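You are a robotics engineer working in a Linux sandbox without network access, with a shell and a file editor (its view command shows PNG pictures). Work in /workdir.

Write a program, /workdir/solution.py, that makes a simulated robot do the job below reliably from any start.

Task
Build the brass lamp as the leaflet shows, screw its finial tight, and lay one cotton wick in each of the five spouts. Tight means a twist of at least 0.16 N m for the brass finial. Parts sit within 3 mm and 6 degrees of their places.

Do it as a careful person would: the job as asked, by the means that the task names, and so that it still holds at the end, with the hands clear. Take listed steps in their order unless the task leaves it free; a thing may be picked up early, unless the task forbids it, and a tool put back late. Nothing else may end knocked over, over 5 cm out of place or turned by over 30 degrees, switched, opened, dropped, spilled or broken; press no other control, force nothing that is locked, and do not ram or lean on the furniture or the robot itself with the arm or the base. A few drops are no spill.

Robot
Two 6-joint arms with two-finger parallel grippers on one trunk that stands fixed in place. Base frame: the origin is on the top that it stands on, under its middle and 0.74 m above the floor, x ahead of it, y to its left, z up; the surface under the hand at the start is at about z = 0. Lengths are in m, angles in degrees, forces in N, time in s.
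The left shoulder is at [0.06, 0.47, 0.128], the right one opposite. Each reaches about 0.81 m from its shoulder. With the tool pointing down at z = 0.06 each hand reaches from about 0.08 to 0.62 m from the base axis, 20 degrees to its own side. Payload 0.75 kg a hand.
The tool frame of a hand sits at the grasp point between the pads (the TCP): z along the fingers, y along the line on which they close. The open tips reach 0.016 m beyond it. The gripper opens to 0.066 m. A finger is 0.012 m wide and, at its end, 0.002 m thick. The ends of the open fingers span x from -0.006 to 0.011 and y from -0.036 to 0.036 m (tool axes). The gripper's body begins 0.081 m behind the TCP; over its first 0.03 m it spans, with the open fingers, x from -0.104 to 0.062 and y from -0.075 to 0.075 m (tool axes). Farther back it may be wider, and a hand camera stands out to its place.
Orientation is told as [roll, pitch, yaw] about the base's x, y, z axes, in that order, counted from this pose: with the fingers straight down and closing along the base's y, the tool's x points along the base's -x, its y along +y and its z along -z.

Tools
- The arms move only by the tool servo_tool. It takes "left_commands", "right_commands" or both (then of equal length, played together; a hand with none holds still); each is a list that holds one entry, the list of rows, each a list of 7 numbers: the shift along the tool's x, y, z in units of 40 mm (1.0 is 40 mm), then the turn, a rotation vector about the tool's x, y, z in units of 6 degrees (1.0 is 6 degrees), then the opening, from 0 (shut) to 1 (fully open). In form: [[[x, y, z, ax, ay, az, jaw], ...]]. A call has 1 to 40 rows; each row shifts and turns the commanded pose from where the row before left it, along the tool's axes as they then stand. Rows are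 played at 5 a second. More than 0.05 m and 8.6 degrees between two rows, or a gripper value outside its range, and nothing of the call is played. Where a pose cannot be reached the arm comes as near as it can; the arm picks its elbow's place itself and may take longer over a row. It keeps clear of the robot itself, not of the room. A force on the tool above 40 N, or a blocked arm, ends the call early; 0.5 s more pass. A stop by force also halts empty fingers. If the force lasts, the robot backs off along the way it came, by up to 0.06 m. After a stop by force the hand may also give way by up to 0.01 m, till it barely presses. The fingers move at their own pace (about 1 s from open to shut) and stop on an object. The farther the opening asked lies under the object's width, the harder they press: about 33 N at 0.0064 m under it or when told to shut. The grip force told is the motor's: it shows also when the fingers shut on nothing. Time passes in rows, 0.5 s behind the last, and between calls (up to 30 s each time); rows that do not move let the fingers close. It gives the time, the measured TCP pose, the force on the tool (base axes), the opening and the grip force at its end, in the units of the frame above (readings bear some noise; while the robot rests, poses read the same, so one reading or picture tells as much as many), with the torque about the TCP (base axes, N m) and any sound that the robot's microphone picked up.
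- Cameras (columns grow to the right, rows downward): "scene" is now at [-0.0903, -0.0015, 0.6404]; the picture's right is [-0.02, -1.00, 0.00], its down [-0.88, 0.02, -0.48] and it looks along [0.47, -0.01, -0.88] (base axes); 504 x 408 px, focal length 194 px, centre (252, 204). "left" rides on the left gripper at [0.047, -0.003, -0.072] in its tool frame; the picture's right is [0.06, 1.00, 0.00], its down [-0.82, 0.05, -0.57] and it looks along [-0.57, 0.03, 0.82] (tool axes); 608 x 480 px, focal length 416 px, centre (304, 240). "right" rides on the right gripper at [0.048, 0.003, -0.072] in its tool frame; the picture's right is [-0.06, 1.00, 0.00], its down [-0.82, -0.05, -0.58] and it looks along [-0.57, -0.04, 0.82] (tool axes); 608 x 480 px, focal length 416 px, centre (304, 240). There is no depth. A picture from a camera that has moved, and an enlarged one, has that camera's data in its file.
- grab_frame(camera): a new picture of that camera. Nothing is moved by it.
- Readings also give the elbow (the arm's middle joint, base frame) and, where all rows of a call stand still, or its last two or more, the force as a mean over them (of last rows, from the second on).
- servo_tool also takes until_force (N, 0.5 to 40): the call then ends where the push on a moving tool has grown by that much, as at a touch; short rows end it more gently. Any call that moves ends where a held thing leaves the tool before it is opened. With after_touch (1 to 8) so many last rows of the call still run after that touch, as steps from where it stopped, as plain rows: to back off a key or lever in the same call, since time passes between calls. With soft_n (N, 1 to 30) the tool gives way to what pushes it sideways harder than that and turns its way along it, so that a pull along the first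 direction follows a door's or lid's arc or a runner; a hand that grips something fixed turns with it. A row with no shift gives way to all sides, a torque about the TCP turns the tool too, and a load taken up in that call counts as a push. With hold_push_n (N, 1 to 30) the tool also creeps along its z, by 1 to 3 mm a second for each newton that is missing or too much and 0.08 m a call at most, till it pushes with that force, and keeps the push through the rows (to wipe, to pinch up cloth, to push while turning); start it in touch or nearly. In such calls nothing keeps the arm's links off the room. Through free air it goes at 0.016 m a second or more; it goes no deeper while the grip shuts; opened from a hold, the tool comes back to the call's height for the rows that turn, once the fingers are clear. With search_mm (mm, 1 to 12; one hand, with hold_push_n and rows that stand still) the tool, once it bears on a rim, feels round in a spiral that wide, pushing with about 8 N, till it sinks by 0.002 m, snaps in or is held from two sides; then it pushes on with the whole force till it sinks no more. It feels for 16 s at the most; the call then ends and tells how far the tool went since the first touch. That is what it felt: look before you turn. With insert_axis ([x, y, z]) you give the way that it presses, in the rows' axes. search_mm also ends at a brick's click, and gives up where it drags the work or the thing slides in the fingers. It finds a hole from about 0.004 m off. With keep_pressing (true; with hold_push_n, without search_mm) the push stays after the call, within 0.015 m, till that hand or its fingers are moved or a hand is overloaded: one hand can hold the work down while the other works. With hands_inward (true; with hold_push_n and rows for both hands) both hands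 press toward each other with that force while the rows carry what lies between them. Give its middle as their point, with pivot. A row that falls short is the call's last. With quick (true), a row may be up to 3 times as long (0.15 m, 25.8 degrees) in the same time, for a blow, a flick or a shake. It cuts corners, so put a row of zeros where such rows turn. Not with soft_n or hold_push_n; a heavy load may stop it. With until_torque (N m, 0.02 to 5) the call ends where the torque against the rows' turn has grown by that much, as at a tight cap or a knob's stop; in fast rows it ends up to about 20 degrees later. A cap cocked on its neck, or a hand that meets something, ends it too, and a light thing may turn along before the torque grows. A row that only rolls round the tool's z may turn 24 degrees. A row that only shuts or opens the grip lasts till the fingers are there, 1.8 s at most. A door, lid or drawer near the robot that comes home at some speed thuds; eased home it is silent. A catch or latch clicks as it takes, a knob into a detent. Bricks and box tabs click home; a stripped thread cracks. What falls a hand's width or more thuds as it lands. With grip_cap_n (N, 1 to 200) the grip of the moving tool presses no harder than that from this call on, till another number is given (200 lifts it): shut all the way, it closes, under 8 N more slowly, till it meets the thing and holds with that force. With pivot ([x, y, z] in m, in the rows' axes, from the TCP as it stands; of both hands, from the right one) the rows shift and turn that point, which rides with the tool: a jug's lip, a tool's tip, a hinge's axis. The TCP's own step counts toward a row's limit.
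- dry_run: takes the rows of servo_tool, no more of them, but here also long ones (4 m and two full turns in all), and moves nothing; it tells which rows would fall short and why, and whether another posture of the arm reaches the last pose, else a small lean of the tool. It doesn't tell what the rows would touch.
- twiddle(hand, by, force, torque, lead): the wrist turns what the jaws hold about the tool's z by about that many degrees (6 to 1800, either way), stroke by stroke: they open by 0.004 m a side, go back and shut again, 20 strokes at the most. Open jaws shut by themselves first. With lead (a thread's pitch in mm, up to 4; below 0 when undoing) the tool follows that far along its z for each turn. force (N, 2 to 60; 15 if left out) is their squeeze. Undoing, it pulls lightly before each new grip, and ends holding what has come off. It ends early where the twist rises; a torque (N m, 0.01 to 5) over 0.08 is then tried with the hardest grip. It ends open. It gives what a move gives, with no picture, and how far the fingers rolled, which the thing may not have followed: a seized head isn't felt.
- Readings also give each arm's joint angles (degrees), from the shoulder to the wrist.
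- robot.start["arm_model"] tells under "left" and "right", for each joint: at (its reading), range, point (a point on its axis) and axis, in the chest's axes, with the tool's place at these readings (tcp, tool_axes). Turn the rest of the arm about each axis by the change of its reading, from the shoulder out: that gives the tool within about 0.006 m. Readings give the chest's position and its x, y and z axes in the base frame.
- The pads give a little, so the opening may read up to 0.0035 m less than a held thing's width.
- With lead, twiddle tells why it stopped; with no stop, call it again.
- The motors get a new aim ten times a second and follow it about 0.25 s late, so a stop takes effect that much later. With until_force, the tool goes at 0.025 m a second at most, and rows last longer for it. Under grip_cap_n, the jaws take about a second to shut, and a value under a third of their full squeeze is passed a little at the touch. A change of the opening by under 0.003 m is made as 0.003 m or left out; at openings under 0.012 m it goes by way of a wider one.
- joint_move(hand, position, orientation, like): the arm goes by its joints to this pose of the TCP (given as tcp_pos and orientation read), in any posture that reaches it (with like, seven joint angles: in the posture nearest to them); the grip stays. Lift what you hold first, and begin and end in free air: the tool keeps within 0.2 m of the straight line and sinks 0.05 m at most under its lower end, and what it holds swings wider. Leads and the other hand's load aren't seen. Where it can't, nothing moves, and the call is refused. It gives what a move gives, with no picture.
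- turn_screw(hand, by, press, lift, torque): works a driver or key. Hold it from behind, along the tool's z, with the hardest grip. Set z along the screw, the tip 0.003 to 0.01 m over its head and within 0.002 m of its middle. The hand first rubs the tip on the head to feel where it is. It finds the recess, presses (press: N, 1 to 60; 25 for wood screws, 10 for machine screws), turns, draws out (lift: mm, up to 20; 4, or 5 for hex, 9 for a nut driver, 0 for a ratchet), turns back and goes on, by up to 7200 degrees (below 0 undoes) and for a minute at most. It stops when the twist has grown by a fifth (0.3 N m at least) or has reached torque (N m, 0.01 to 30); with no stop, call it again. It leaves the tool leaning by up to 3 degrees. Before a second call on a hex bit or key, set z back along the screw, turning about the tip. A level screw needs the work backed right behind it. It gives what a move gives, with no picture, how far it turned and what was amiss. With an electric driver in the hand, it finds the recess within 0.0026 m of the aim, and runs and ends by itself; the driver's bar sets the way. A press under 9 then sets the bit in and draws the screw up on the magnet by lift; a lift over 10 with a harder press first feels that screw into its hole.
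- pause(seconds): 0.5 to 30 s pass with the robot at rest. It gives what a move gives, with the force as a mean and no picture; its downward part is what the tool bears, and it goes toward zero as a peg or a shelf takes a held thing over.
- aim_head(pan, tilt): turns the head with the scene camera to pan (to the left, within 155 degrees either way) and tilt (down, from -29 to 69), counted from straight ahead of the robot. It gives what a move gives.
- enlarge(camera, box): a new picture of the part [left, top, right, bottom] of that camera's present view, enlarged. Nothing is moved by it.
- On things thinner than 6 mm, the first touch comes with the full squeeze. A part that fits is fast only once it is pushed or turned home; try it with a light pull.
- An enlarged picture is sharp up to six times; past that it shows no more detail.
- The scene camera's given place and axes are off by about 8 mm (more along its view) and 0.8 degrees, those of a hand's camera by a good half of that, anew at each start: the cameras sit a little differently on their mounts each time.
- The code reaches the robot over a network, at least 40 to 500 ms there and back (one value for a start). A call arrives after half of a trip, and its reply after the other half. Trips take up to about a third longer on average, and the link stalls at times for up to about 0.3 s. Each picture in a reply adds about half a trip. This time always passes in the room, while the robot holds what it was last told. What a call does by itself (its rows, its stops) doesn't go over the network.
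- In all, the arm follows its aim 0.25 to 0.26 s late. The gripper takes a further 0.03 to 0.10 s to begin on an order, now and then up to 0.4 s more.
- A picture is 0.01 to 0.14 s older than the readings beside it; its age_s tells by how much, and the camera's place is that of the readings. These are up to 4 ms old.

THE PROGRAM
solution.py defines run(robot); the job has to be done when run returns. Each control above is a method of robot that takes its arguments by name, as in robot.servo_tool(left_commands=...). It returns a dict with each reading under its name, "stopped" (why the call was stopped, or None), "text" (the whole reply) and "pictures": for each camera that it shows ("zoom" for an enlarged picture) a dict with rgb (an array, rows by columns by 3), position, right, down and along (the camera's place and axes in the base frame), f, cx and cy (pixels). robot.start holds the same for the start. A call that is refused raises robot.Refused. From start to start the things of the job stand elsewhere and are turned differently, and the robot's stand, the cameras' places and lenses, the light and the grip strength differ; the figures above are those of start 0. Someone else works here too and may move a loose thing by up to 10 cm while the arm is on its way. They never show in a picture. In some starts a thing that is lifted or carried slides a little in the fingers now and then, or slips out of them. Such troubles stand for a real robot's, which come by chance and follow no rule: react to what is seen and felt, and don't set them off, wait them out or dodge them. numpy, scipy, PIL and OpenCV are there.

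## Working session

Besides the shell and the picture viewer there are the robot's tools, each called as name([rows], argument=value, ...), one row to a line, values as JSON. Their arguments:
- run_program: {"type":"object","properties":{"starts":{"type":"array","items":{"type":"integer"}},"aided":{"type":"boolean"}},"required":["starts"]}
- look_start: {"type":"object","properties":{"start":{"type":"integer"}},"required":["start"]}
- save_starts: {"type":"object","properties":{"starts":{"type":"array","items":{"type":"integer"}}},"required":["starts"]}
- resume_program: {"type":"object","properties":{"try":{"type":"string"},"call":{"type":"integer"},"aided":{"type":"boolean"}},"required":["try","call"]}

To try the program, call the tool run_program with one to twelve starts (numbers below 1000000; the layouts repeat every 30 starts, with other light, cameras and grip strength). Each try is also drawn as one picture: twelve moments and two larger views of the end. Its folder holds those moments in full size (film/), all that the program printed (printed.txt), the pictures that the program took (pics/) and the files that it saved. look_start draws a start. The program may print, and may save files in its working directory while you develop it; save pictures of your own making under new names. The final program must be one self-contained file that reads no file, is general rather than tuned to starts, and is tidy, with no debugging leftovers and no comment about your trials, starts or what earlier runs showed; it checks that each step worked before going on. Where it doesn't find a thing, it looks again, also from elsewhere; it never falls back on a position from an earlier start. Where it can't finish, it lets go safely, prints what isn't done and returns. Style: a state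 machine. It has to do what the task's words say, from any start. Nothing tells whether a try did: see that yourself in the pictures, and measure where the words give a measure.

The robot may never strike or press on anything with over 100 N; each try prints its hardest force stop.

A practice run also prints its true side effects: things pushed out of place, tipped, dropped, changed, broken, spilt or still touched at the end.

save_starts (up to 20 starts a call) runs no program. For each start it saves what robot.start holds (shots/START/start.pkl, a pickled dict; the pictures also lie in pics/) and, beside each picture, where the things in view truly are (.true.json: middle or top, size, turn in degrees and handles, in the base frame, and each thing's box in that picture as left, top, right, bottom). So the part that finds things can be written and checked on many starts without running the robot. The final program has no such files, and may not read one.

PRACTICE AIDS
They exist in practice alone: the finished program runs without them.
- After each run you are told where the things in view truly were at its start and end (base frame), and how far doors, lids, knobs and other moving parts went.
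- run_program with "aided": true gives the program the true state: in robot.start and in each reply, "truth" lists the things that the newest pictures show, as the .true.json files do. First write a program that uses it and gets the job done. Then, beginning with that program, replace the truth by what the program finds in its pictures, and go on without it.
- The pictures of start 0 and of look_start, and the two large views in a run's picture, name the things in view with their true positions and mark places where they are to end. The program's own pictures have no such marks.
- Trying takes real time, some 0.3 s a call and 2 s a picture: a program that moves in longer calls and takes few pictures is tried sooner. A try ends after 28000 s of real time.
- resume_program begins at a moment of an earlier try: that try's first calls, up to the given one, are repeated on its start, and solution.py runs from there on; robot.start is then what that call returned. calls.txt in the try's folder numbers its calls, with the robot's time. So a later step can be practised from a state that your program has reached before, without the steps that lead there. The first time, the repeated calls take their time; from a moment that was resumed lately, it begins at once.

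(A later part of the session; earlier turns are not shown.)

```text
truly, at the end (base frame, m): brass lamp foot middle [0.377, 0.029, 0.12], turned 90.0 degrees; brass bell piece middle [0.377, 0.028, 0.06], turned -100.0 degrees; brass large collar middle [0.377, 0.029, 0.081], turned 82.0 degrees; brass vase piece middle [0.377, 0.029, 0.109], turned 32.0 degrees; brass small collar middle [0.376, 0.029, 0.137], turned -2.0 degrees; brass top sleeve middle [0.376, 0.029, 0.209], turned 25.0 degrees; brass oil dish middle [0.373, 0.033, 0.2], turned 128.0 degrees; cotton wick middle [0.403, 0.067, 0.208], turned -124.0 degrees; cotton wick middle [0.347, 0.064, 0.208], turned -53.0 degrees; cotton wick middle [0.421, 0.017, 0.208], turned -16.0 degrees; cotton wick middle [0.333, 0.014, 0.208], turned 20.0 degrees; cotton wick middle [0.377, -0.015, 0.208], turned -89.0 degrees; brass finial middle [0.377, 0.029, 0.249], turned 33.0 degrees; orange t-shirt middle [0.63, -0.401, 0.036], its own corners (two of the hem, then the upper outer ends) [[0.709, -0.396, 0.005], [0.637, -0.405, 0.005], [0.581, -0.303, 0.005], [0.685, -0.478, 0.005]], the middle of its top edge [0.546, -0.378, 0.009], 20% lying open; laundry tub middle [0.633, -0.392, 0.035], turned -90.0 degrees; shallow tiffin tin middle [0.382, -0.672, 0.023], turned 90.0 degrees
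 [0.18 0.35 0.18]
[446   835]      settle [0.08 0.51 1.02]
[449   838] STATE choose
[449   838] plan wick lay_wick right 5.11 tilt 95.00 goal [ 68.21 -20.45 214.23] [ 56.  17. 107.   2.  60.  54.] [52. 31. 52.  5. 68. 64.]
[449   838] STATE pick
[451   843] close look [-1.    0.42  0.  ] 0.07
[453   846]      settle [ 0.3  -0.31  0.54]
[454   848] closed 6.10 6.40 29.20
[455   849] STATE lay_wick
[458   858] dish 0.83 39 [-2.19  2.14 -1.57] [0.   0.24 0.13] [ 0.67 -1.12  0.  ]
[459   860]      settle [ 0.06 -0.2  -0.43]
[460   862]      settle [-0.07 -0.49  0.49]
[463   865] STATE choose
[463   865] plan wick lay_wick right 3.31 tilt 70.00 goal [-18.88  -6.61 205.2 ] [ 64.   7. 124. -29.  43.  84.] [58. 28. 54.  6. 78. 43.]
[463   865] STATE pick
[465   870] close look [-1.43  0.42  0.  ] 0.19
[467   874]      settle [-0.12 -1.6  -1.53]
[468   875]      settle [ 0.09  0.14 -0.03]
[469   876] closed 6.10 6.40 29.30
[470   878] STATE lay_wick
[472   882] dish 0.61 67 [-0.33 -0.64  0.88] [ 0.05 -0.11 -0.59] [-0.99  0.68 -1.41]
[473   885]      settle [-0.04 -1.15 -0.07]
[474   886]      settle [ 0.71 -0.75 -0.23]
[475   887]      settle [-0.74 -0.39  0.54]
[478   890] STATE choose
[478   890] plan wick lay_wick right 2.70 tilt 120.00 goal [  1.63 -71.19 214.23] [ 40.  21. 106.  16.  77.  33.] [ 51.  31.  48.  10.  85. 140.]
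[478   890] STATE pick
[480   895] close look [-0.46  0.63  0.  ] 0.01
[482   899]      settle [ 0.72 -0.85  0.17]
[483   900] closed 6.10 6.40 29.10
[484   902] STATE lay_wick
[486   907] dish 0.93 52 [ 0.29  1.   -0.23] [-0.07 -0.13  0.01] [-1.4   0.51 -0.78]
[487   909]      settle [ 0.   -0.6  -0.38]
[488   910]      settle [-0.22 -0.09  0.37]
[491   914] STATE choose
[491   914] STATE inspect
[494   924] dish 0.83 117 [-0.33  0.13 -0.11] [-0.06 -0.05 -0.19] [-0.09 -0.54 -1.1 ]
[494   924]   blob [ 15.81 -47.61  20.53] ends -28.9 23.0 width 1.9 False
[494   924]   blob [-37.33 -26.81  19.78] ends -26.4 25.4 width 1.4 False
[494   924]   blob [47.61 -1.02 20.08] ends -26.5 24.8 width 1.4 False
[494   924]   blob [-38.22  27.84  20.02] ends -26.5 25.5 width 1.5 False
[494   924]   blob [12.55 44.7  19.87] ends -26.0 25.6 width 1.6 False
[494   924]   wick off [-0.01  0.36  1.75] 0.79
[494   924]   wick off [-0.   -0.25 -0.  ] 0.40
[494   924]   wick off [-0.01 -1.02  1.52] 0.03
[494   924]   wick off [-0.   -0.06  1.21] 0.07
[494   924]   wick off [-0.01  1.88  0.78] 0.56
[494   924] STATE finish
The lamp is built.
[496   933] STATE end

start 3: the program ran to its end; ended at 1195 s after 603 calls; force stops 0; side effects: none; picture: runs/016_start3/film.png
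truly, at the start (base frame, m): brass lamp foot middle [0.378, -0.028, 0.12], turned 90.0 degrees; brass bell piece middle [0.406, 0.238, 0.028], turned -166.0 degrees; brass large collar middle [0.202, 0.122, 0.013], turned -88.0 degrees; brass vase piece middle [0.466, 0.12, 0.035], turned 7.0 degrees; brass small collar middle [0.263, 0.24, 0.018], turned -70.0 degrees; brass stem bead middle [0.285, 0.178, 0.022], turned -64.0 degrees; brass flared piece middle [0.376, 0.08, 0.025], turned 10.0 degrees; brass top sleeve middle [0.285, 0.067, 0.021], turned 96.0 degrees; brass oil dish middle [0.405, -0.213, 0.025], turned -80.0 degrees; cotton wick middle [0.268, -0.133, 0.023], turned 0.0 degrees; cotton wick middle [0.268, -0.238, 0.023], turned 0.0 degrees; cotton wick middle [0.268, -0.273, 0.023], turned 0.0 degrees; brass finial middle [0.126, 0.025, 0.012], turned 7.0 degrees; red work board middle [0.353, -0.028, 0.01], turned -90.0 degrees; brass lamp leaflet middle [0.62, -0.039, 0.133], turned -93.0 degrees; orange t-shirt middle [0.63, -0.451, 0.036], its own corners (two of the hem, then the upper outer ends) [[0.709, -0.446, 0.005], [0.637, -0.455, 0.005], [0.581, -0.353, 0.005], [0.685, -0.528, 0.005]], the middle of its top edge [0.546, -0.428, 0.009], 20% lying open
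truly, at the end (base frame, m): brass lamp foot middle [0.377, -0.029, 0.12], turned 90.0 degrees; brass bell piece middle [0.377, -0.03, 0.06], turned 171.0 degrees; brass large collar middle [0.377, -0.029, 0.081], turned -14.0 degrees; brass vase piece middle [0.376, -0.029, 0.109], turned -75.0 degrees; brass small collar middle [0.377, -0.029, 0.137], turned -128.0 degrees; brass stem bead middle [0.377, -0.03, 0.153], turned -150.0 degrees; brass top sleeve middle [0.377, -0.03, 0.209], turned 15.0 degrees; brass oil dish middle [0.38, -0.033, 0.2], turned -57.0 degrees; cotton wick middle [0.38, 0.016, 0.208], turned -93.0 degrees; cotton wick middle [0.332, -0.012, 0.208], turned -21.0 degrees; cotton wick middle [0.402, -0.067, 0.208], turned -56.0 degrees; cotton wick middle [0.35, -0.063, 0.208], turned 52.0 degrees; brass finial middle [0.377, -0.029, 0.249], turned 179.0 degrees; orange t-shirt middle [0.63, -0.451, 0.036], its own corners (two of the hem, then the upper outer ends) [[0.709, -0.446, 0.005], [0.637, -0.455, 0.005], [0.581, -0.353, 0.005], [0.685, -0.528, 0.005]], the middle of its top edge [0.546, -0.428, 0.009], 20% lying open; laundry tub middle [0.633, -0.442, 0.035], turned -90.0 degrees; shallow tiffin tin middle [0.382, -0.722, 0.023], turned 90.0 degrees
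  12.24  18.96] ends -58.3 41.9 width 10.7 True
[545  1090]   blob [47.01  1.78 19.97] ends -27.3 25.9 width 1.5 False
[545  1090]   blob [14.86 47.51 20.46] ends -24.2 23.3 width 1.6 False
[545  1090]   wick off [-0.01 -0.68  1.07] 1.85
[545  1090]   wick off [-0.    0.27  0.12] 0.53
[545  1090]   wick off [-0.01  0.22  0.28] 1.46
[545  1090]   wick off [-0.01 -0.33 -1.02] 0.32
[545  1090] STATE survey
[549  1097] foot again 0.69 62 [-0.12  0.31 -0.09]
[549  1097]    foot [373.93 -23.4   28.  ] 0.00 0.00
[549  1097] STATE calibrate_arms
[549  1097] STATE choose
[549  1097] STATE search
Setback: the wick is nowhere to be seen
[567  1129] STATE recover
[569  1132] STATE survey
[572  1132] foot again 0.67 62 [-0.01  0.04 -0.09]
[572  1132]    foot [373.92 -23.37  28.  ] 0.00 0.00
[572  1132] STATE calibrate_arms
[572  1132] STATE choose
[572  1132] STATE find_dish
[573  1132] foot again 0.82 62 [ 0.14 -0.35 -0.14]
[574  1132] dish from the head [0.27 0.27 0.27 0.3  0.4  0.64 0.64 0.43 0.44 0.31 0.31 0.31] [-0.38 -1.34  0.28] [-0.02 -0.05 -0.02]
[574  1132] STATE choose
[574  1132] STATE inspect
[576  1140] dish 0.87 117 [ 0.24 -0.27  0.03] [ 0.06  0.   -0.07] [ 1.65 -1.56 -0.81]
[576  1140]   blob [ 14.83 -47.33  20.43] ends -29.0 23.6 width 2.1 False
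[576  1140]   blob [-37.12 -27.33  19.81] ends -26.4 25.2 width 1.5 False
[576  1140]   blob [44.66  0.9  19.58] ends -28.2 26.8 width 2.4 True
[576  1140]   blob [-35.75  26.38  19.52] ends -26.1 25.7 width 1.5 False
[576  1140]   blob [13.59 39.89 19.51] ends -29.4 28.7 width 10.2 False
[579  1153] dish 0.51 114 [ 1.59  1.38 -8.34] [ 0.09 -0.06 -0.88] [0.79 0.43 0.  ]
[579  1153]   blob [ 13.96 -47.27  20.38] ends -29.8 24.0 width 2.2 False
[579  1153]   blob [-32.92  11.34  19.12] ends -58.2 42.4 width 10.8 False
[579  1153]   blob [45.94  1.64 19.79] ends -27.3 26.0 width 1.5 False
[579  1153]   blob [13.2  47.58 20.39] ends -24.9 23.8 width 1.7 False
[579  1153]   wick off [-0.01 -0.63  1.08] 2.07
[579  1153]   wick off [-0.    0.29  0.09] 0.54
[579  1153]   wick off [-0.03  0.87 -0.16] 2.12
[579  1153]   wick off [-0.01 -0.33 -1.3 ] 0.48
[579  1153] STATE survey
[583  1160] foot again 0.69 62 [-0.12  0.32 -0.09]
[583  1160]    foot [373.94 -23.4   28.  ] 0.00 0.00
[583  1160] STATE calibrate_arms
[583  1160] STATE choose
[583  1160] STATE search
Setback: the wick is nowhere to be seen
[601  1192] STATE recover
[603  1195] STATE finish
Not done: 1 of the spouts have no wick in place.
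[603  1195] STATE end

start 4: the program ran to its end; ended at 1029 s after 527 calls; force stops 0; side effects: none; picture: runs/016_start4/film.png
truly, at the start (base frame, m): brass lamp foot middle [0.277, 0.078, 0.12], turned 90.0 degrees; brass bell piece middle [0.337, 0.303, 0.028], turned 90.0 degrees; brass large collar middle [0.128, 0.204, 0.018], turned 45.0 degrees; brass vase piece middle [0.373, 0.208, 0.035], turned 90.0 degrees; brass small collar middle [0.235, 0.3, 0.018], turned 161.0 degrees; brass stem bead middle [0.164, 0.352, 0.022], turned -172.0 degrees; brass flared piece middle [0.252, 0.216, 0.025], turned 90.0 degrees; brass top sleeve middle [0.097, 0.038, 0.009], turned -165.0 degrees; brass oil dish middle [0.305, -0.106, 0.025], turned -80.0 degrees; cotton wick middle [0.167, -0.027, 0.023], turned 0.0 degrees; brass finial middle [0.095, 0.153, 0.015], turned 75.0 degrees; brass lamp leaflet middle [0.516, 0.166, 0.133], turned -87.0 degrees; red work board middle [0.252, 0.078, 0.01], turned -90.0 degrees; orange t-shirt middle [0.53, -0.351, 0.036], its own corners (two of the hem, then the upper outer ends) [[0.609, -0.347, 0.005], [0.537, -0.355, 0.005], [0.481, -0.253, 0.005], [0.585, -0.428, 0.005]], the middle of its top edge [0.446, -0.328, 0.009], 20% lying open; laundry tub middle [0.533, -0.342, 0.035], turned -90.0 degrees
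truly, at the end (base frame, m): brass lamp foot middle [0.276, 0.082, 0.12], turned 90.0 degrees; brass bell piece middle [0.276, 0.082, 0.06], turned 56.0 degrees; brass large collar middle [0.277, 0.083, 0.081], turned 44.0 degrees; brass vase piece middle [0.276, 0.083, 0.109], turned 80.0 degrees; brass oil dish middle [0.281, 0.08, 0.2], turned -26.0 degrees; cotton wick middle [0.309, 0.115, 0.208], turned 46.0 degrees; cotton wick middle [0.257, 0.122, 0.208], turned -63.0 degrees; cotton wick middle [0.318, 0.062, 0.208], turned -26.0 degrees; cotton wick middle [0.233, 0.076, 0.208], turned -171.0 degrees; cotton wick middle [0.271, 0.039, 0.208], turned -98.0 degrees; brass finial middle [0.276, 0.082, 0.249], turned -77.0 degrees; orange t-shirt middle [0.53, -0.351, 0.036], its own corners (two of the hem, then the upper outer ends) [[0.609, -0.347, 0.005], [0.537, -0.355, 0.005], [0.481, -0.253, 0.005], [0.585, -0.428, 0.005]], the middle of its top edge [0.446, -0.328, 0.009], 20% lying open; laundry tub middle [0.533, -0.342, 0.035], turned -90.0 degrees; brass lamp leaflet middle [0.516, 0.166, 0.133], turned -87.0 degrees; shallow tiffin tin middle [0.282, -0.622, 0.023], turned 90.0 degrees; shallow tiffin tin middle [0.137, -0.622, 0.023], turned 90.0 degrees
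lay_wick left 1.41 tilt 85.00 goal [-19.7   -3.43 205.2 ] [-63.  15.  72.  -5.  96. 101.] [-63.  16.  70.  -5.  98. 110.]
[488   954] STATE pick
[490   959] dish 0.87 45 [ 0.84  0.37 -0.64] [-0.12 -0.05  0.35] [-0.81 -0.51  0.21]
[492   963]      settle [-0.06  0.66  1.04]
[493   965]      settle [-0.08  0.36 -0.97]
[494   966] closed 6.20 6.40 19.80
[495   967] STATE lay_wick
[497   969] dish 0.78 34 [0.24 0.12 0.26] [-0.04 -0.04  0.4 ] [-0.12 -0.4  -0.32]
[498   971]      settle [-0.01  1.39  2.45]
[499   973]      settle [-0.31  0.59 -0.08]
[500   974]      settle [-0.03 -0.3  -1.99]
[501   975]      settle [-0.34  0.09  1.  ]
[504   978] STATE choose
[504   978] plan wick lay_wick left 1.55 tilt 85.00 goal [ -2.82 -19.8  205.2 ] [-62.  22.  62.  -3.  95.  38.] [-62.  22.  60.  -3.  96.  39.]
[504   978] STATE pick
[506   983] dish 0.87 44 [-0.44  0.82  0.32] [ 0.03 -0.12  0.28] [ 0.11 -0.55 -0.13]
[508   987]      settle [-0.31  1.01  3.73]
[509   989]      settle [ 0.26  0.61 -2.76]
[510   990]      settle [ 0.29 -0.51 -0.3 ]
[511   991] closed 6.20 6.40 19.90
[512   993] STATE lay_wick
[514   994] dish 0.81 35 [-0.43  0.16 -0.39] [ 0.05 -0.18  0.26] [-0.12  0.07  0.09]
[515   996]      settle [0.07 0.58 1.97]
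[516   998]      settle [-0.19  0.78 -1.25]
[517   999]      settle [0.17 0.49 1.14]
[520  1002] STATE choose
[520  1002] STATE inspect
[523  1007] dish 0.83 115 [ 0.34 -0.21  0.25] [-0.   0.1  0.1] [-0.35  0.17 -0.27]
[523  1007]   blob [ 14.18 -43.99  19.83] ends -25.8 26.3 width 1.6 False
[523  1007]   blob [-39.93 -28.89  20.37] ends -28.4 23.3 width 1.8 False
[523  1007]   blob [45.32 -0.13 19.67] ends -26.2 25.5 width 1.5 False
[523  1007]   blob [-10.11  36.23  19.22] ends -44.2 40.7 width 9.0 False
[526  1021] dish 0.91 118 [ 1.51 -3.45 -0.32] [0.09 0.   0.11] [-1.53  3.28  0.  ]
[526  1021]   blob [ 14.75 -45.28  20.08] ends -26.8 25.0 width 1.7 False
[526  1021]   blob [-39.87 -29.05  20.38] ends -28.4 23.9 width 1.7 False
[526  1021]   blob [45.73 -0.47 19.74] ends -26.6 24.6 width 1.5 False
[526  1021]   blob [-37.34  26.16  19.72] ends -26.8 25.2 width 1.6 False
[526  1021]   blob [14.77 42.48 19.61] ends -25.6 26.1 width 1.6 False
[526  1021]   wick off [-0.01  0.03  1.27] 0.72
[526  1021]   wick off [-0.01  0.06  1.43] 0.20
[526  1021]   wick off [-0.01 -0.47 -0.49] 0.62
[526  1021]   wick off [-0.01  0.78 -0.79] 0.03
[526  1021]   wick off [-0.01 -0.93 -0.2 ] 1.04
[526  1021] STATE finish
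The lamp is built.
[527  1029] STATE end

start 5: the program ran to its end; ended at 1070 s after 609 calls; force stops 0; side effects: none; picture: runs/016_start5/film.png
truly, at the start (base frame, m): brass lamp foot middle [0.377, -0.022, 0.12], turned 90.0 degrees; brass bell piece middle [0.448, 0.244, 0.028], turned 155.0 degrees; brass large collar middle [0.262, 0.118, 0.018], turned 90.0 degrees; brass vase piece middle [0.468, 0.081, 0.035], turned -171.0 degrees; brass small collar middle [0.226, 0.228, 0.018], turned -101.0 degrees; brass stem bead middle [0.345, 0.22, 0.022], turned 80.0 degrees; brass flared piece middle [0.393, 0.089, 0.025], turned 35.0 degrees; brass top sleeve middle [0.275, -0.002, 0.021], turned 81.0 degrees; brass oil dish middle [0.427, -0.176, 0.025], turned -179.0 degrees; cotton wick middle [0.267, -0.127, 0.023], turned 0.0 degrees; cotton wick middle [0.267, -0.162, 0.023], turned 0.0 degrees; cotton wick middle [0.267, -0.197, 0.023], turned 0.0 degrees; cotton wick middle [0.267, -0.232, 0.023], turned 0.0 degrees; cotton wick middle [0.267, -0.267, 0.023], turned 0.0 degrees; brass finial middle [0.197, 0.041, 0.015], turned -121.0 degrees; red work board middle [0.352, -0.022, 0.01], turned -90.0 degrees
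truly, at the end (base frame, m): brass lamp foot middle [0.376, -0.023, 0.12], turned 90.0 degrees; brass bell piece middle [0.376, -0.023, 0.06], turned 96.0 degrees; brass large collar middle [0.376, -0.022, 0.081], turned 132.0 degrees; brass vase piece middle [0.376, -0.023, 0.109], turned 169.0 degrees; brass small collar middle [0.377, -0.023, 0.137], turned -165.0 degrees; brass top sleeve middle [0.376, -0.022, 0.209], turned 99.0 degrees; brass oil dish middle [0.373, -0.026, 0.2], turned -128.0 degrees; cotton wick middle [0.379, 0.022, 0.208], turned -92.0 degrees; cotton wick middle [0.42, -0.011, 0.208], turned -162.0 degrees; cotton wick middle [0.333, -0.008, 0.208], turned -21.0 degrees; cotton wick middle [0.4, -0.06, 0.208], turned -56.0 degrees; cotton wick middle [0.349, -0.058, 0.208], turned 51.0 degrees; brass finial middle [0.376, -0.023, 0.249], turned -39.0 degrees; orange t-shirt middle [0.63, -0.451, 0.036], its own corners (two of the hem, then the upper outer ends) [[0.709, -0.447, 0.005], [0.637, -0.455, 0.005], [0.581, -0.353, 0.005], [0.685, -0.528, 0.005]], the middle of its top edge [0.546, -0.428, 0.009], 20% lying open; laundry tub middle [0.633, -0.442, 0.035], turned -90.0 degrees; shallow tiffin tin middle [0.382, -0.722, 0.023], turned 90.0 degrees
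-40.    27.36  20.22] ends -25.3 24.7 width 1.7 False
[575  1012]   blob [12.78 45.78 20.06] ends -26.2 25.6 width 1.7 False
[575  1012]   wick off [-0.01 -0.99  1.08] 3.23
[575  1012]   wick off [-0.01 -0.79 -0.79] 0.13
[575  1012]   wick off [-0.01 -1.67  0.51] 0.07
[575  1012]   wick off [-0.01  1.39  3.56] 0.37
[575  1012]   wick off [-0.02  2.    1.69] 1.78
[575  1012] STATE choose
[575  1012] plan wick lay_wick right 5.76 tilt 85.00 goal [-18.67   7.18 205.2 ] [  56.   23.   62.    9.   78. -102.] [  55.   24.   60.   10.   79. -104.]
[575  1012] STATE pick
[577  1016] dish 0.98 37 [ 1.74  0.07 -0.36] [-0.03  0.02  0.21] [-1.06 -1.4   2.11]
[579  1020]      settle [-0.26 -0.72 -0.35]
[580  1021] closed 5.50 6.40 20.30
[581  1022] STATE lay_wick
[583  1023] dish 0.80 28 [ 0.23  0.16 -0.78] [-0.08 -0.29  1.  ] [ 0.29 -1.47  1.83]
[584  1026]      settle [-0.83  0.14  0.98]
[585  1027]      settle [0.11 0.76 2.01]
[586  1028]      settle [-0.22  0.03 -1.27]
[589  1032] STATE choose
[589  1032] plan wick lay_wick right 1.58 tilt 70.00 goal [-12.6  -15.54 205.2 ] [55. 24. 58. -0. 89.  1.] [55. 25. 56. -0. 90.  2.]
[589  1032] STATE pick
[591  1037] dish 0.54 74 [-1.07  0.18  0.33] [-0.17 -0.59  0.55] [ 0.16 -1.92  1.01]
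[593  1041]      settle [-0.07 -0.31  2.35]
[594  1042]      settle [ 0.39 -0.3  -0.65]
[595  1043] closed 6.20 6.40 20.90
[596  1045] STATE lay_wick
[598  1046] dish 0.58 64 [-1.3   0.34  0.28] [-0.29 -0.54  0.63] [ 0.16 -1.92  1.01]
[599  1048]      settle [-0.74 -0.64  2.88]
[600  1049]      settle [ 0.08  0.27 -2.72]
[601  1051]      settle [-0.82  0.59 -0.11]
[602  1052]      settle [ 0.62 -0.82  1.  ]
[603  1053]      settle [ 0.31  0.78 -0.81]
[606  1057] STATE choose
[606  1057] STATE inspect
[608  1062] dish 0.90 117 [0.63 0.86 1.29] [ 0.04 -0.05  0.33] [-0.73 -1.81  1.16]
[608  1062]   blob [ 14.4  -47.38  20.42] ends -28.9 23.7 width 2.1 False
[608  1062]   blob [-36.9  -25.82  19.62] ends -26.4 25.7 width 1.5 False
[608  1062]   blob [46.8  -1.71 19.94] ends -26.7 25.1 width 1.6 False
[608  1062]   blob [-36.92  25.88  19.63] ends -26.2 25.7 width 1.6 False
[608  1062]   blob [12.75 44.06 19.77] ends -26.5 25.7 width 1.7 False
[608  1062]   wick off [-0.01 -1.1   1.07] 2.99
[608  1062]   wick off [-0.01 -0.8  -0.97] 0.09
[608  1062]   wick off [-0.01 -1.71  0.51] 0.03
[608  1062]   wick off [-0.01  0.76 -0.78] 0.17
[608  1062]   wick off [-0.01  1.5  -0.28] 0.43
[608  1062] STATE finish
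The lamp is built.
[609  1070] STATE end

start 7: the program ran to its end; ended at 514 s after 266 calls; force stops 0; side effects: none; picture: runs/016_start7/film.png
truly, at the start (base frame, m): brass lamp foot middle [0.377, 0.078, 0.12], turned 90.0 degrees; brass bell piece middle [0.411, 0.333, 0.028], turned -175.0 degrees; brass large collar middle [0.262, 0.218, 0.018], turned 90.0 degrees; brass vase piece middle [0.437, 0.25, 0.035], turned 69.0 degrees; brass small collar middle [0.301, 0.317, 0.018], turned 102.0 degrees; brass stem bead middle [0.352, 0.303, 0.022], turned 90.0 degrees; brass flared piece middle [0.368, 0.204, 0.025], turned -73.0 degrees; brass top sleeve middle [0.179, 0.192, 0.009], turned 99.0 degrees; brass oil dish middle [0.405, -0.106, 0.025], turned -80.0 degrees; cotton wick middle [0.267, -0.062, 0.023], turned 0.0 degrees; cotton wick middle [0.267, -0.097, 0.023], turned 0.0 degrees; cotton wick middle [0.267, -0.132, 0.023], turned 0.0 degrees; cotton wick middle [0.267, -0.167, 0.023], turned 0.0 degrees; brass finial middle [0.252, 0.006, 0.024], turned 93.0 degrees; red work board middle [0.352, 0.078, 0.01], turned -90.0 degrees; brass lamp leaflet middle [0.62, 0.14, 0.133], turned -91.0 degrees
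truly, at the end (base frame, m): brass lamp foot middle [0.376, 0.078, 0.12], turned 90.0 degrees; brass bell piece middle [0.377, 0.077, 0.06], turned 161.0 degrees; brass large collar middle [0.376, 0.078, 0.082], turned 66.0 degrees; brass vase piece middle [0.377, 0.078, 0.11], turned 25.0 degrees; brass small collar middle [0.377, 0.078, 0.138], turned 52.0 degrees; brass stem bead middle [0.377, 0.078, 0.153], turned 71.0 degrees; brass flared piece middle [0.376, 0.079, 0.176], turned -84.0 degrees; brass top sleeve middle [0.179, 0.192, 0.009], turned 99.0 degrees; brass oil dish middle [0.336, -0.05, 0.031], turned -13.0 degrees; cotton wick middle [0.267, -0.027, 0.023], turned 0.0 degrees; cotton wick middle [0.266, -0.068, 0.023], turned -1.0 degrees; cotton wick middle [0.267, -0.097, 0.023], turned 0.0 degrees; cotton wick middle [0.267, -0.132, 0.023], turned 0.0 degrees; cotton wick middle [0.267, -0.167, 0.023], turned 0.0 degrees; brass finial middle [0.252, 0.006, 0.024], turned 93.0 degrees; shallow tiffin tin middle [0.382, -0.622, 0.023], turned 90.0 degrees
491]    oil dish [342.27 -70.38  30.8 ] 179.89 0.69
[249   491]    top sleeve [185.59 170.75   8.8 ] 0.04 1.00
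[249   491]    finial [259.56 -14.88  23.8 ] 90.27 0.96
[249   491]    wick [ 275.64 -118.38   23.2 ] 90.00 0.00
[249   491]    wick [ 276.02 -153.67   23.2 ] 90.00 0.00
[249   491]    wick [ 276.08 -189.07   23.2 ] 90.00 0.00
[249   491] STATE calibrate_arms
[249   491] STATE choose
Setback: neither hand can take the oil dish
[249   491] STATE recover
[251   497] STATE survey
[254   497] foot again 0.69 62 [-0.    0.01 -0.09]
[254   497]    foot [384.02  56.76  28.  ] 0.00 0.00
[254   497]    oil dish [342.38 -70.45  30.59] 179.88 0.69
[254   497]    top sleeve [185.6  170.73   8.81] 0.04 0.99
[254   497]    finial [259.55 -14.91  23.78] 90.31 0.97
[254   497]    wick [ 275.64 -118.37   23.2 ] 90.00 0.00
[254   497]    wick [ 276.02 -153.68   23.2 ] 90.00 0.00
[254   497]    wick [ 276.08 -189.07   23.2 ] 90.00 0.00
[254   497] STATE calibrate_arms
[254   497] STATE choose
Setback: neither hand can take the oil dish
[254   497] STATE recover
[256   503] STATE survey
[259   503] foot again 0.69 62 [ 0.02 -0.   -0.09]
[259   503]    foot [384.05  56.76  28.  ] 0.00 0.00
[259   503]    oil dish [342.28 -70.39  30.71] 179.89 0.69
[259   503]    top sleeve [185.6  170.73   8.81] 0.04 1.00
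[259   503]    finial [259.52 -14.91  23.79] 90.29 0.98
[259   503]    wick [ 275.56 -118.38   23.2 ] 90.00 0.00
[259   503]    wick [ 276.02 -153.68   23.2 ] 90.00 0.00
[259   503]    wick [ 276.08 -189.06   23.2 ] 90.00 0.00
[259   503] STATE calibrate_arms
[259   503] STATE choose
Setback: neither hand can take the oil dish
[259   503] STATE recover
[261   509] STATE survey
[264   509] foot again 0.69 62 [-0.03  0.02 -0.09]
[264   509]    foot [384.02  56.78  28.  ] 0.00 0.00
[264   509]    oil dish [342.4  -70.44  30.64] 179.89 0.69
[264   509]    top sleeve [185.6  170.74   8.81] 0.05 0.99
[264   509]    finial [259.53 -14.87  23.81] 90.27 0.98
[264   509]    wick [ 275.56 -118.36   23.2 ] 90.00 0.00
[264   509]    wick [ 276.02 -153.66   23.2 ] 90.00 0.00
[264   509]    wick [ 276.08 -189.05   23.2 ] 90.00 0.00
[264   509] STATE calibrate_arms
[264   509] STATE choose
Setback: neither hand can take the oil dish
[264   509] STATE recover
[266   514] STATE finish
Not done: the oil dish isn't on the lamp; the top sleeve isn't on the lamp; the finial isn't on the lamp; the finial wasn't felt to be tight; 5 of the spouts have no wick in place.
[266   514] STATE end

start 13: the program ran to its end; ended at 1186 s after 549 calls; force stops 0; side effects: none; picture: runs/016_start13/film.png
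truly, at the start (base frame, m): brass lamp foot middle [0.327, 0.028, 0.12], turned 90.0 degrees; brass bell piece middle [0.388, 0.3, 0.028], turned 125.0 degrees; brass large collar middle [0.18, 0.163, 0.018], turned -108.0 degrees; brass vase piece middle [0.395, 0.144, 0.035], turned 34.0 degrees; brass small collar middle [0.214, 0.279, 0.018], turned 87.0 degrees; brass stem bead middle [0.302, 0.253, 0.022], turned 90.0 degrees; brass flared piece middle [0.302, 0.166, 0.025], turned 90.0 degrees; brass top sleeve middle [0.139, 0.075, 0.011], turned -94.0 degrees; brass oil dish middle [0.355, -0.156, 0.025], turned -80.0 degrees; cotton wick middle [0.217, -0.077, 0.023], turned 0.0 degrees; cotton wick middle [0.217, -0.112, 0.023], turned 0.0 degrees; cotton wick middle [0.217, -0.147, 0.023], turned 0.0 degrees; cotton wick middle [0.217, -0.182, 0.023], turned 0.0 degrees; cotton wick middle [0.217, -0.217, 0.023], turned 0.0 degrees; brass finial middle [0.2, 0.017, 0.024], turned 153.0 degrees; red work board middle [0.302, 0.028, 0.01], turned -90.0 degrees
truly, at the end (base frame, m): brass lamp foot middle [0.327, 0.028, 0.12], turned 90.0 degrees; brass bell piece middle [0.327, 0.028, 0.06], turned 78.0 degrees; brass large collar middle [0.327, 0.028, 0.081], turned -87.0 degrees; brass vase piece middle [0.327, 0.027, 0.109], turned 16.0 degrees; brass small collar middle [0.327, 0.028, 0.137], turned 46.0 degrees; brass top sleeve middle [0.327, 0.028, 0.209], turned -153.0 degrees; brass oil dish middle [0.331, 0.026, 0.2], turned -35.0 degrees; cotton wick middle [0.363, 0.054, 0.208], turned -144.0 degrees; cotton wick middle [0.314, 0.071, 0.208], turned -71.0 degrees; cotton wick middle [0.365, 0.001, 0.208], turned -35.0 degrees;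 cotton wick middle [0.281, 0.026, 0.208], turned 0.0 degrees; cotton wick middle [0.314, -0.015, 0.208], turned 73.0 degrees; brass finial middle [0.327, 0.028, 0.249], turned 102.0 degrees; orange t-shirt middle [0.58, -0.401, 0.036], its own corners (two of the hem, then the upper outer ends) [[0.659, -0.396, 0.005], [0.587, -0.405, 0.005], [0.531, -0.303, 0.005], [0.635, -0.478, 0.005]], the middle of its top edge [0.496, -0.378, 0.009], 20% lying open; laundry tub middle [0.583, -0.392, 0.035], turned -90.0 degrees; shallow tiffin tin middle [0.332, -0.672, 0.023], turned 90.0 degrees
truly, parts that move: light switch rocker turns from -7 (shut) to 7 (open) degrees: 7 at the start, 7 to 7 on the way, 7 at the end
 -0.55  0.  ] 0.09
[501  1075]      settle [-0.2  -1.   -0.95]
[502  1076]      settle [0.23 0.87 0.26]
[503  1078] closed 5.90 6.40 27.90
[504  1080] STATE lay_wick
[507  1089] dish 0.75 56 [ 0.36 -0.25  0.66] [-0.33  0.1   0.63] [ 1.57 -0.06  0.  ]
[508  1092]      settle [-1.5  -0.45  0.09]
[509  1093]      settle [-0.42 -0.67  0.09]
[512  1097] STATE choose
[512  1097] plan wick lay_wick right 3.06 tilt 80.00 goal [-20.    -0.04 205.2 ] [ 64.   5. 125. -11.  49.  74.] [61. 26. 57. 11. 81. 64.]
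[512  1097] STATE pick
[514  1105] close look [-0.09  0.49  0.  ] 0.03
[516  1110]      settle [ 1.08 -0.47 -0.77]
[517  1111]      settle [ 0.87 -0.28 -0.34]
[518  1113] closed 5.90 6.40 28.20
[519  1114] STATE lay_wick
[521  1118] dish 0.64 54 [-1.64  0.46  0.33] [-0.21  0.17 -0.08] [2.12 0.17 0.6 ]
[522  1122]      settle [-0.95 -0.37  1.44]
[523  1123]      settle [ 0.02 -0.52 -0.01]
[526  1127] STATE choose
[526  1127] plan wick lay_wick right 1.70 tilt 65.00 goal [ -6.14 -19.03 205.2 ] [ 72.  -1. 137. -35.  45. 100.] [ 59.  24.  58.   5.  84. -13.]
[526  1127] STATE pick
[528  1132] close look [-0.71  0.35  0.  ] 0.50
[530  1136]      settle [-0.2  -1.84 -0.23]
[531  1138]      settle [ 0.57  0.32 -0.02]
[532  1139] closed 5.90 6.40 27.80
[533  1141] STATE lay_wick
[535  1145] dish 0.59 77 [ 0.21  0.07 -0.82] [0.11 0.06 0.17] [0.86 0.65 0.96]
[536  1148]      settle [-0.15  0.16  2.03]
[537  1150]      settle [-0.71 -0.51 -0.1 ]
[538  1151]      settle [-0.71  0.62  2.09]
[539  1153]      settle [-0.55  0.21  0.26]
[542  1157] STATE choose
[542  1157] STATE inspect
[545  1165] dish 0.48 115 [ 1.48  0.43 -7.71] [ 0.1  -0.12  0.66] [-0.2  -0.37 -0.25]
[545  1165]   blob [-2.18  1.96 18.69] ends -63.9 67.1 width 28.5 True
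[548  1178] dish 0.87 118 [ 0.1   0.83 -0.27] [ 0.09 -0.06  0.48] [1.16 0.64 0.25]
[548  1178]   blob [ 13.79 -44.77  19.94] ends -28.0 26.3 width 1.6 True
[548  1178]   blob [-39.63 -28.51  20.29] ends -27.3 24.4 width 1.6 False
[548  1178]   blob [46.48 -1.41 19.88] ends -26.4 24.9 width 1.5 False
[548  1178]   blob [-38.18  27.44  19.97] ends -26.7 25.1 width 1.6 False
[548  1178]   blob [13.02 45.21 19.98] ends -26.5 25.3 width 1.6 False
[548  1178]   wick off [-0.01 -0.72  1.53] 0.99
[548  1178]   wick off [-0.01 -0.27  1.97] 1.94
[548  1178]   wick off [-0.01 -1.41  0.5 ] 0.39
[548  1178]   wick off [-0.01  0.23  0.78] 0.77
[548  1178]   wick off [-0.01  1.6   0.96] 0.60
[548  1178] STATE finish
The lamp is built.
[549  1186] STATE end

start 14: the program ran to its end; ended at 991 s after 526 calls; force stops 1, the hardest at 40 N; side effects: none; picture: runs/016_start14/film.png
truly, at the start (base frame, m): brass lamp foot middle [0.31, 0.106, 0.12], turned -177.0 degrees; brass bell piece middle [0.413, 0.287, 0.028], turned -166.0 degrees; brass large collar middle [0.15, 0.132, 0.013], turned -4.0 degrees; brass vase piece middle [0.387, 0.213, 0.035], turned 90.0 degrees; brass small collar middle [0.179, 0.241, 0.018], turned 81.0 degrees; brass stem bead middle [0.302, 0.34, 0.022], turned -4.0 degrees; brass flared piece middle [0.302, 0.216, 0.025], turned 90.0 degrees; brass top sleeve middle [0.178, 0.02, 0.021], turned 47.0 degrees; brass oil dish middle [0.355, -0.107, 0.025], turned -80.0 degrees; cotton wick middle [0.217, -0.167, 0.023], turned 0.0 degrees; brass finial middle [0.207, 0.143, 0.043], turned 90.0 degrees; red work board middle [0.302, 0.078, 0.01], turned -90.0 degrees; brass lamp leaflet middle [0.566, 0.117, 0.133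], turned -90.0 degrees; orange t-shirt middle [0.58, -0.351, 0.036], its own corners (two of the hem, then the upper outer ends) [[0.659, -0.347, 0.005], [0.587, -0.355, 0.005], [0.531, -0.253, 0.005], [0.635, -0.428, 0.005]], the middle of its top edge [0.496, -0.328, 0.009], 20% lying open; laundry tub middle [0.583, -0.342, 0.035], turned -90.0 degrees
truly, at the end (base frame, m): brass lamp foot middle [0.311, 0.105, 0.12], turned -177.0 degrees; brass bell piece middle [0.311, 0.105, 0.06], turned 176.0 degrees; brass large collar middle [0.311, 0.105, 0.081], turned 40.0 degrees; brass vase piece middle [0.311, 0.105, 0.109], turned 69.0 degrees; brass small collar middle [0.311, 0.106, 0.137], turned 97.0 degrees; brass top sleeve middle [0.311, 0.105, 0.209], turned 67.0 degrees; brass oil dish middle [0.314, 0.105, 0.2], turned -6.0 degrees; cotton wick middle [0.329, 0.146, 0.208], turned 66.0 degrees; cotton wick middle [0.276, 0.135, 0.208], turned -42.0 degrees; cotton wick middle [0.357, 0.101, 0.208], turned -6.0 degrees; cotton wick middle [0.27, 0.083, 0.208], turned 29.0 degrees; cotton wick middle [0.318, 0.06, 0.208], turned 102.0 degrees; brass finial middle [0.311, 0.105, 0.249], turned 142.0 degrees; orange t-shirt middle [0.58, -0.351, 0.036], its own corners (two of the hem, then the upper outer ends) [[0.659, -0.347, 0.005], [0.587, -0.355, 0.005], [0.531, -0.253, 0.005], [0.635, -0.428, 0.005]], the middle of its top edge [0.496, -0.328, 0.009], 20% lying open; shallow tiffin tin middle [0.332, -0.622, 0.023], turned 90.0 degrees; laundry tub middle [0.583, -0.342, 0.035], turned -90.0 degrees
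truly, parts that move: light switch rocker turns from -7 (shut) to 7 (open) degrees: 7 at the start, 7 to 7 on the way, 7 at the end
ATE recover
[497   964] STATE survey
[500   964] foot again 0.80 62 [-0.06 -0.07 -0.08]
[500   964]    foot [316.17 114.25  28.  ] 0.00 0.00
[500   964]    wick [428.46 200.91  15.2 ] 90.00 0.00
[500   964]    wick [421.59 113.65  15.2 ] 90.00 0.00
[500   964] STATE calibrate_arms
[500   964] STATE choose
[500   964] STATE find_dish
[501   964] foot again 0.84 62 [ 0.06  0.06 -0.11]
[502   964] dish from the head [0.31 0.3  0.31 0.37 0.39 0.68 0.68 0.4  0.4  0.29 0.27 0.29] [-1.51 -1.66 -0.26] [ 0.9  -0.21 -0.01]
[502   964] STATE choose
Setback: neither hand can take the wick
[502   964] STATE recover
[504   971] STATE survey
[507   971] foot again 0.80 63 [-0.06 -0.09 -0.08]
[507   971]    foot [316.17 114.22  28.  ] 0.00 0.00
[507   971]    wick [428.51 200.86  15.2 ] 90.00 0.00
[507   971]    wick [421.59 113.66  15.2 ] 90.00 0.00
[507   971] STATE calibrate_arms
[507   971] STATE choose
[507   971] STATE find_dish
[508   971] foot again 0.82 62 [ 0.06  0.12 -0.11]
[509   971] dish from the head [0.32 0.3  0.32 0.37 0.39 0.68 0.68 0.39 0.4  0.29 0.27 0.29] [-1.47 -1.68 -0.3 ] [ 0.91 -0.21  0.01]
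[509   971] STATE choose
Setback: neither hand can take the wick
[509   971] STATE recover
[511   978] STATE survey
[515   979] foot again 0.81 63 [-0.12  0.   -0.07]
[515   979]    foot [316.11 114.34  28.  ] 0.00 0.00
[515   979]    wick [428.48 200.93  15.2 ] 90.00 0.00
[515   979]    wick [421.58 113.68  15.2 ] 90.00 0.00
[515   979] STATE calibrate_arms
[515   979] STATE choose
[515   979] STATE find_dish
[516   979] foot again 0.83 62 [ 0.11 -0.   -0.11]
[517   979] dish from the head [0.31 0.3  0.32 0.38 0.39 0.68 0.67 0.39 0.4  0.29 0.28 0.29] [-1.5  -1.69 -0.27] [ 0.89 -0.21 -0.01]
[517   979] STATE choose
Setback: neither hand can take the wick
[517   979] STATE recover
[519   984] STATE survey
[522   984] foot again 0.79 63 [-0.03 -0.13 -0.08]
[522   984]    foot [316.18 114.21  28.  ] 0.00 0.00
[522   984]    wick [428.47 200.92  15.2 ] 90.00 0.00
[522   984]    wick [421.38 113.56  15.2 ] 90.00 0.00
[522   984] STATE calibrate_arms
[522   984] STATE choose
[522   984] STATE find_dish
[523   984] foot again 0.79 62 [ 0.07  0.05 -0.12]
[524   984] dish from the head [0.31 0.3  0.32 0.39 0.39 0.67 0.67 0.4  0.4  0.29 0.28 0.29] [-1.45 -1.58 -0.37] [ 0.9  -0.24  0.02]
[524   984] STATE choose
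Setback: neither hand can take the wick
[524   984] STATE recover
[526   991] STATE finish
Not done: 4 of the spouts have no wick in place.
[526   991] STATE end

start 18: the program ran to its end; ended at 1114 s after 583 calls; force stops 0; side effects: none; picture: runs/016_start18/film.png
truly, at the start (base frame, m): brass lamp foot middle [0.327, -0.072, 0.12], turned 90.0 degrees; brass bell piece middle [0.411, 0.203, 0.028], turned -87.0 degrees; brass large collar middle [0.212, 0.068, 0.018], turned 90.0 degrees; brass vase piece middle [0.407, 0.071, 0.035], turned -82.0 degrees; brass small collar middle [0.245, 0.152, 0.018], turned -122.0 degrees; brass stem bead middle [0.186, 0.177, 0.022], turned -60.0 degrees; brass flared piece middle [0.13, -0.047, 0.016], turned 110.0 degrees; brass top sleeve middle [0.207, -0.072, 0.021], turned 90.0 degrees; brass oil dish middle [0.355, -0.256, 0.025], turned -80.0 degrees; brass finial middle [0.151, -0.161, 0.018], turned 88.0 degrees; door lever middle [0.722, 0.662, 0.281], turned to -0.0 degrees (shut 0.0, open 40.0); red work board middle [0.302, -0.072, 0.01], turned -90.0 degrees
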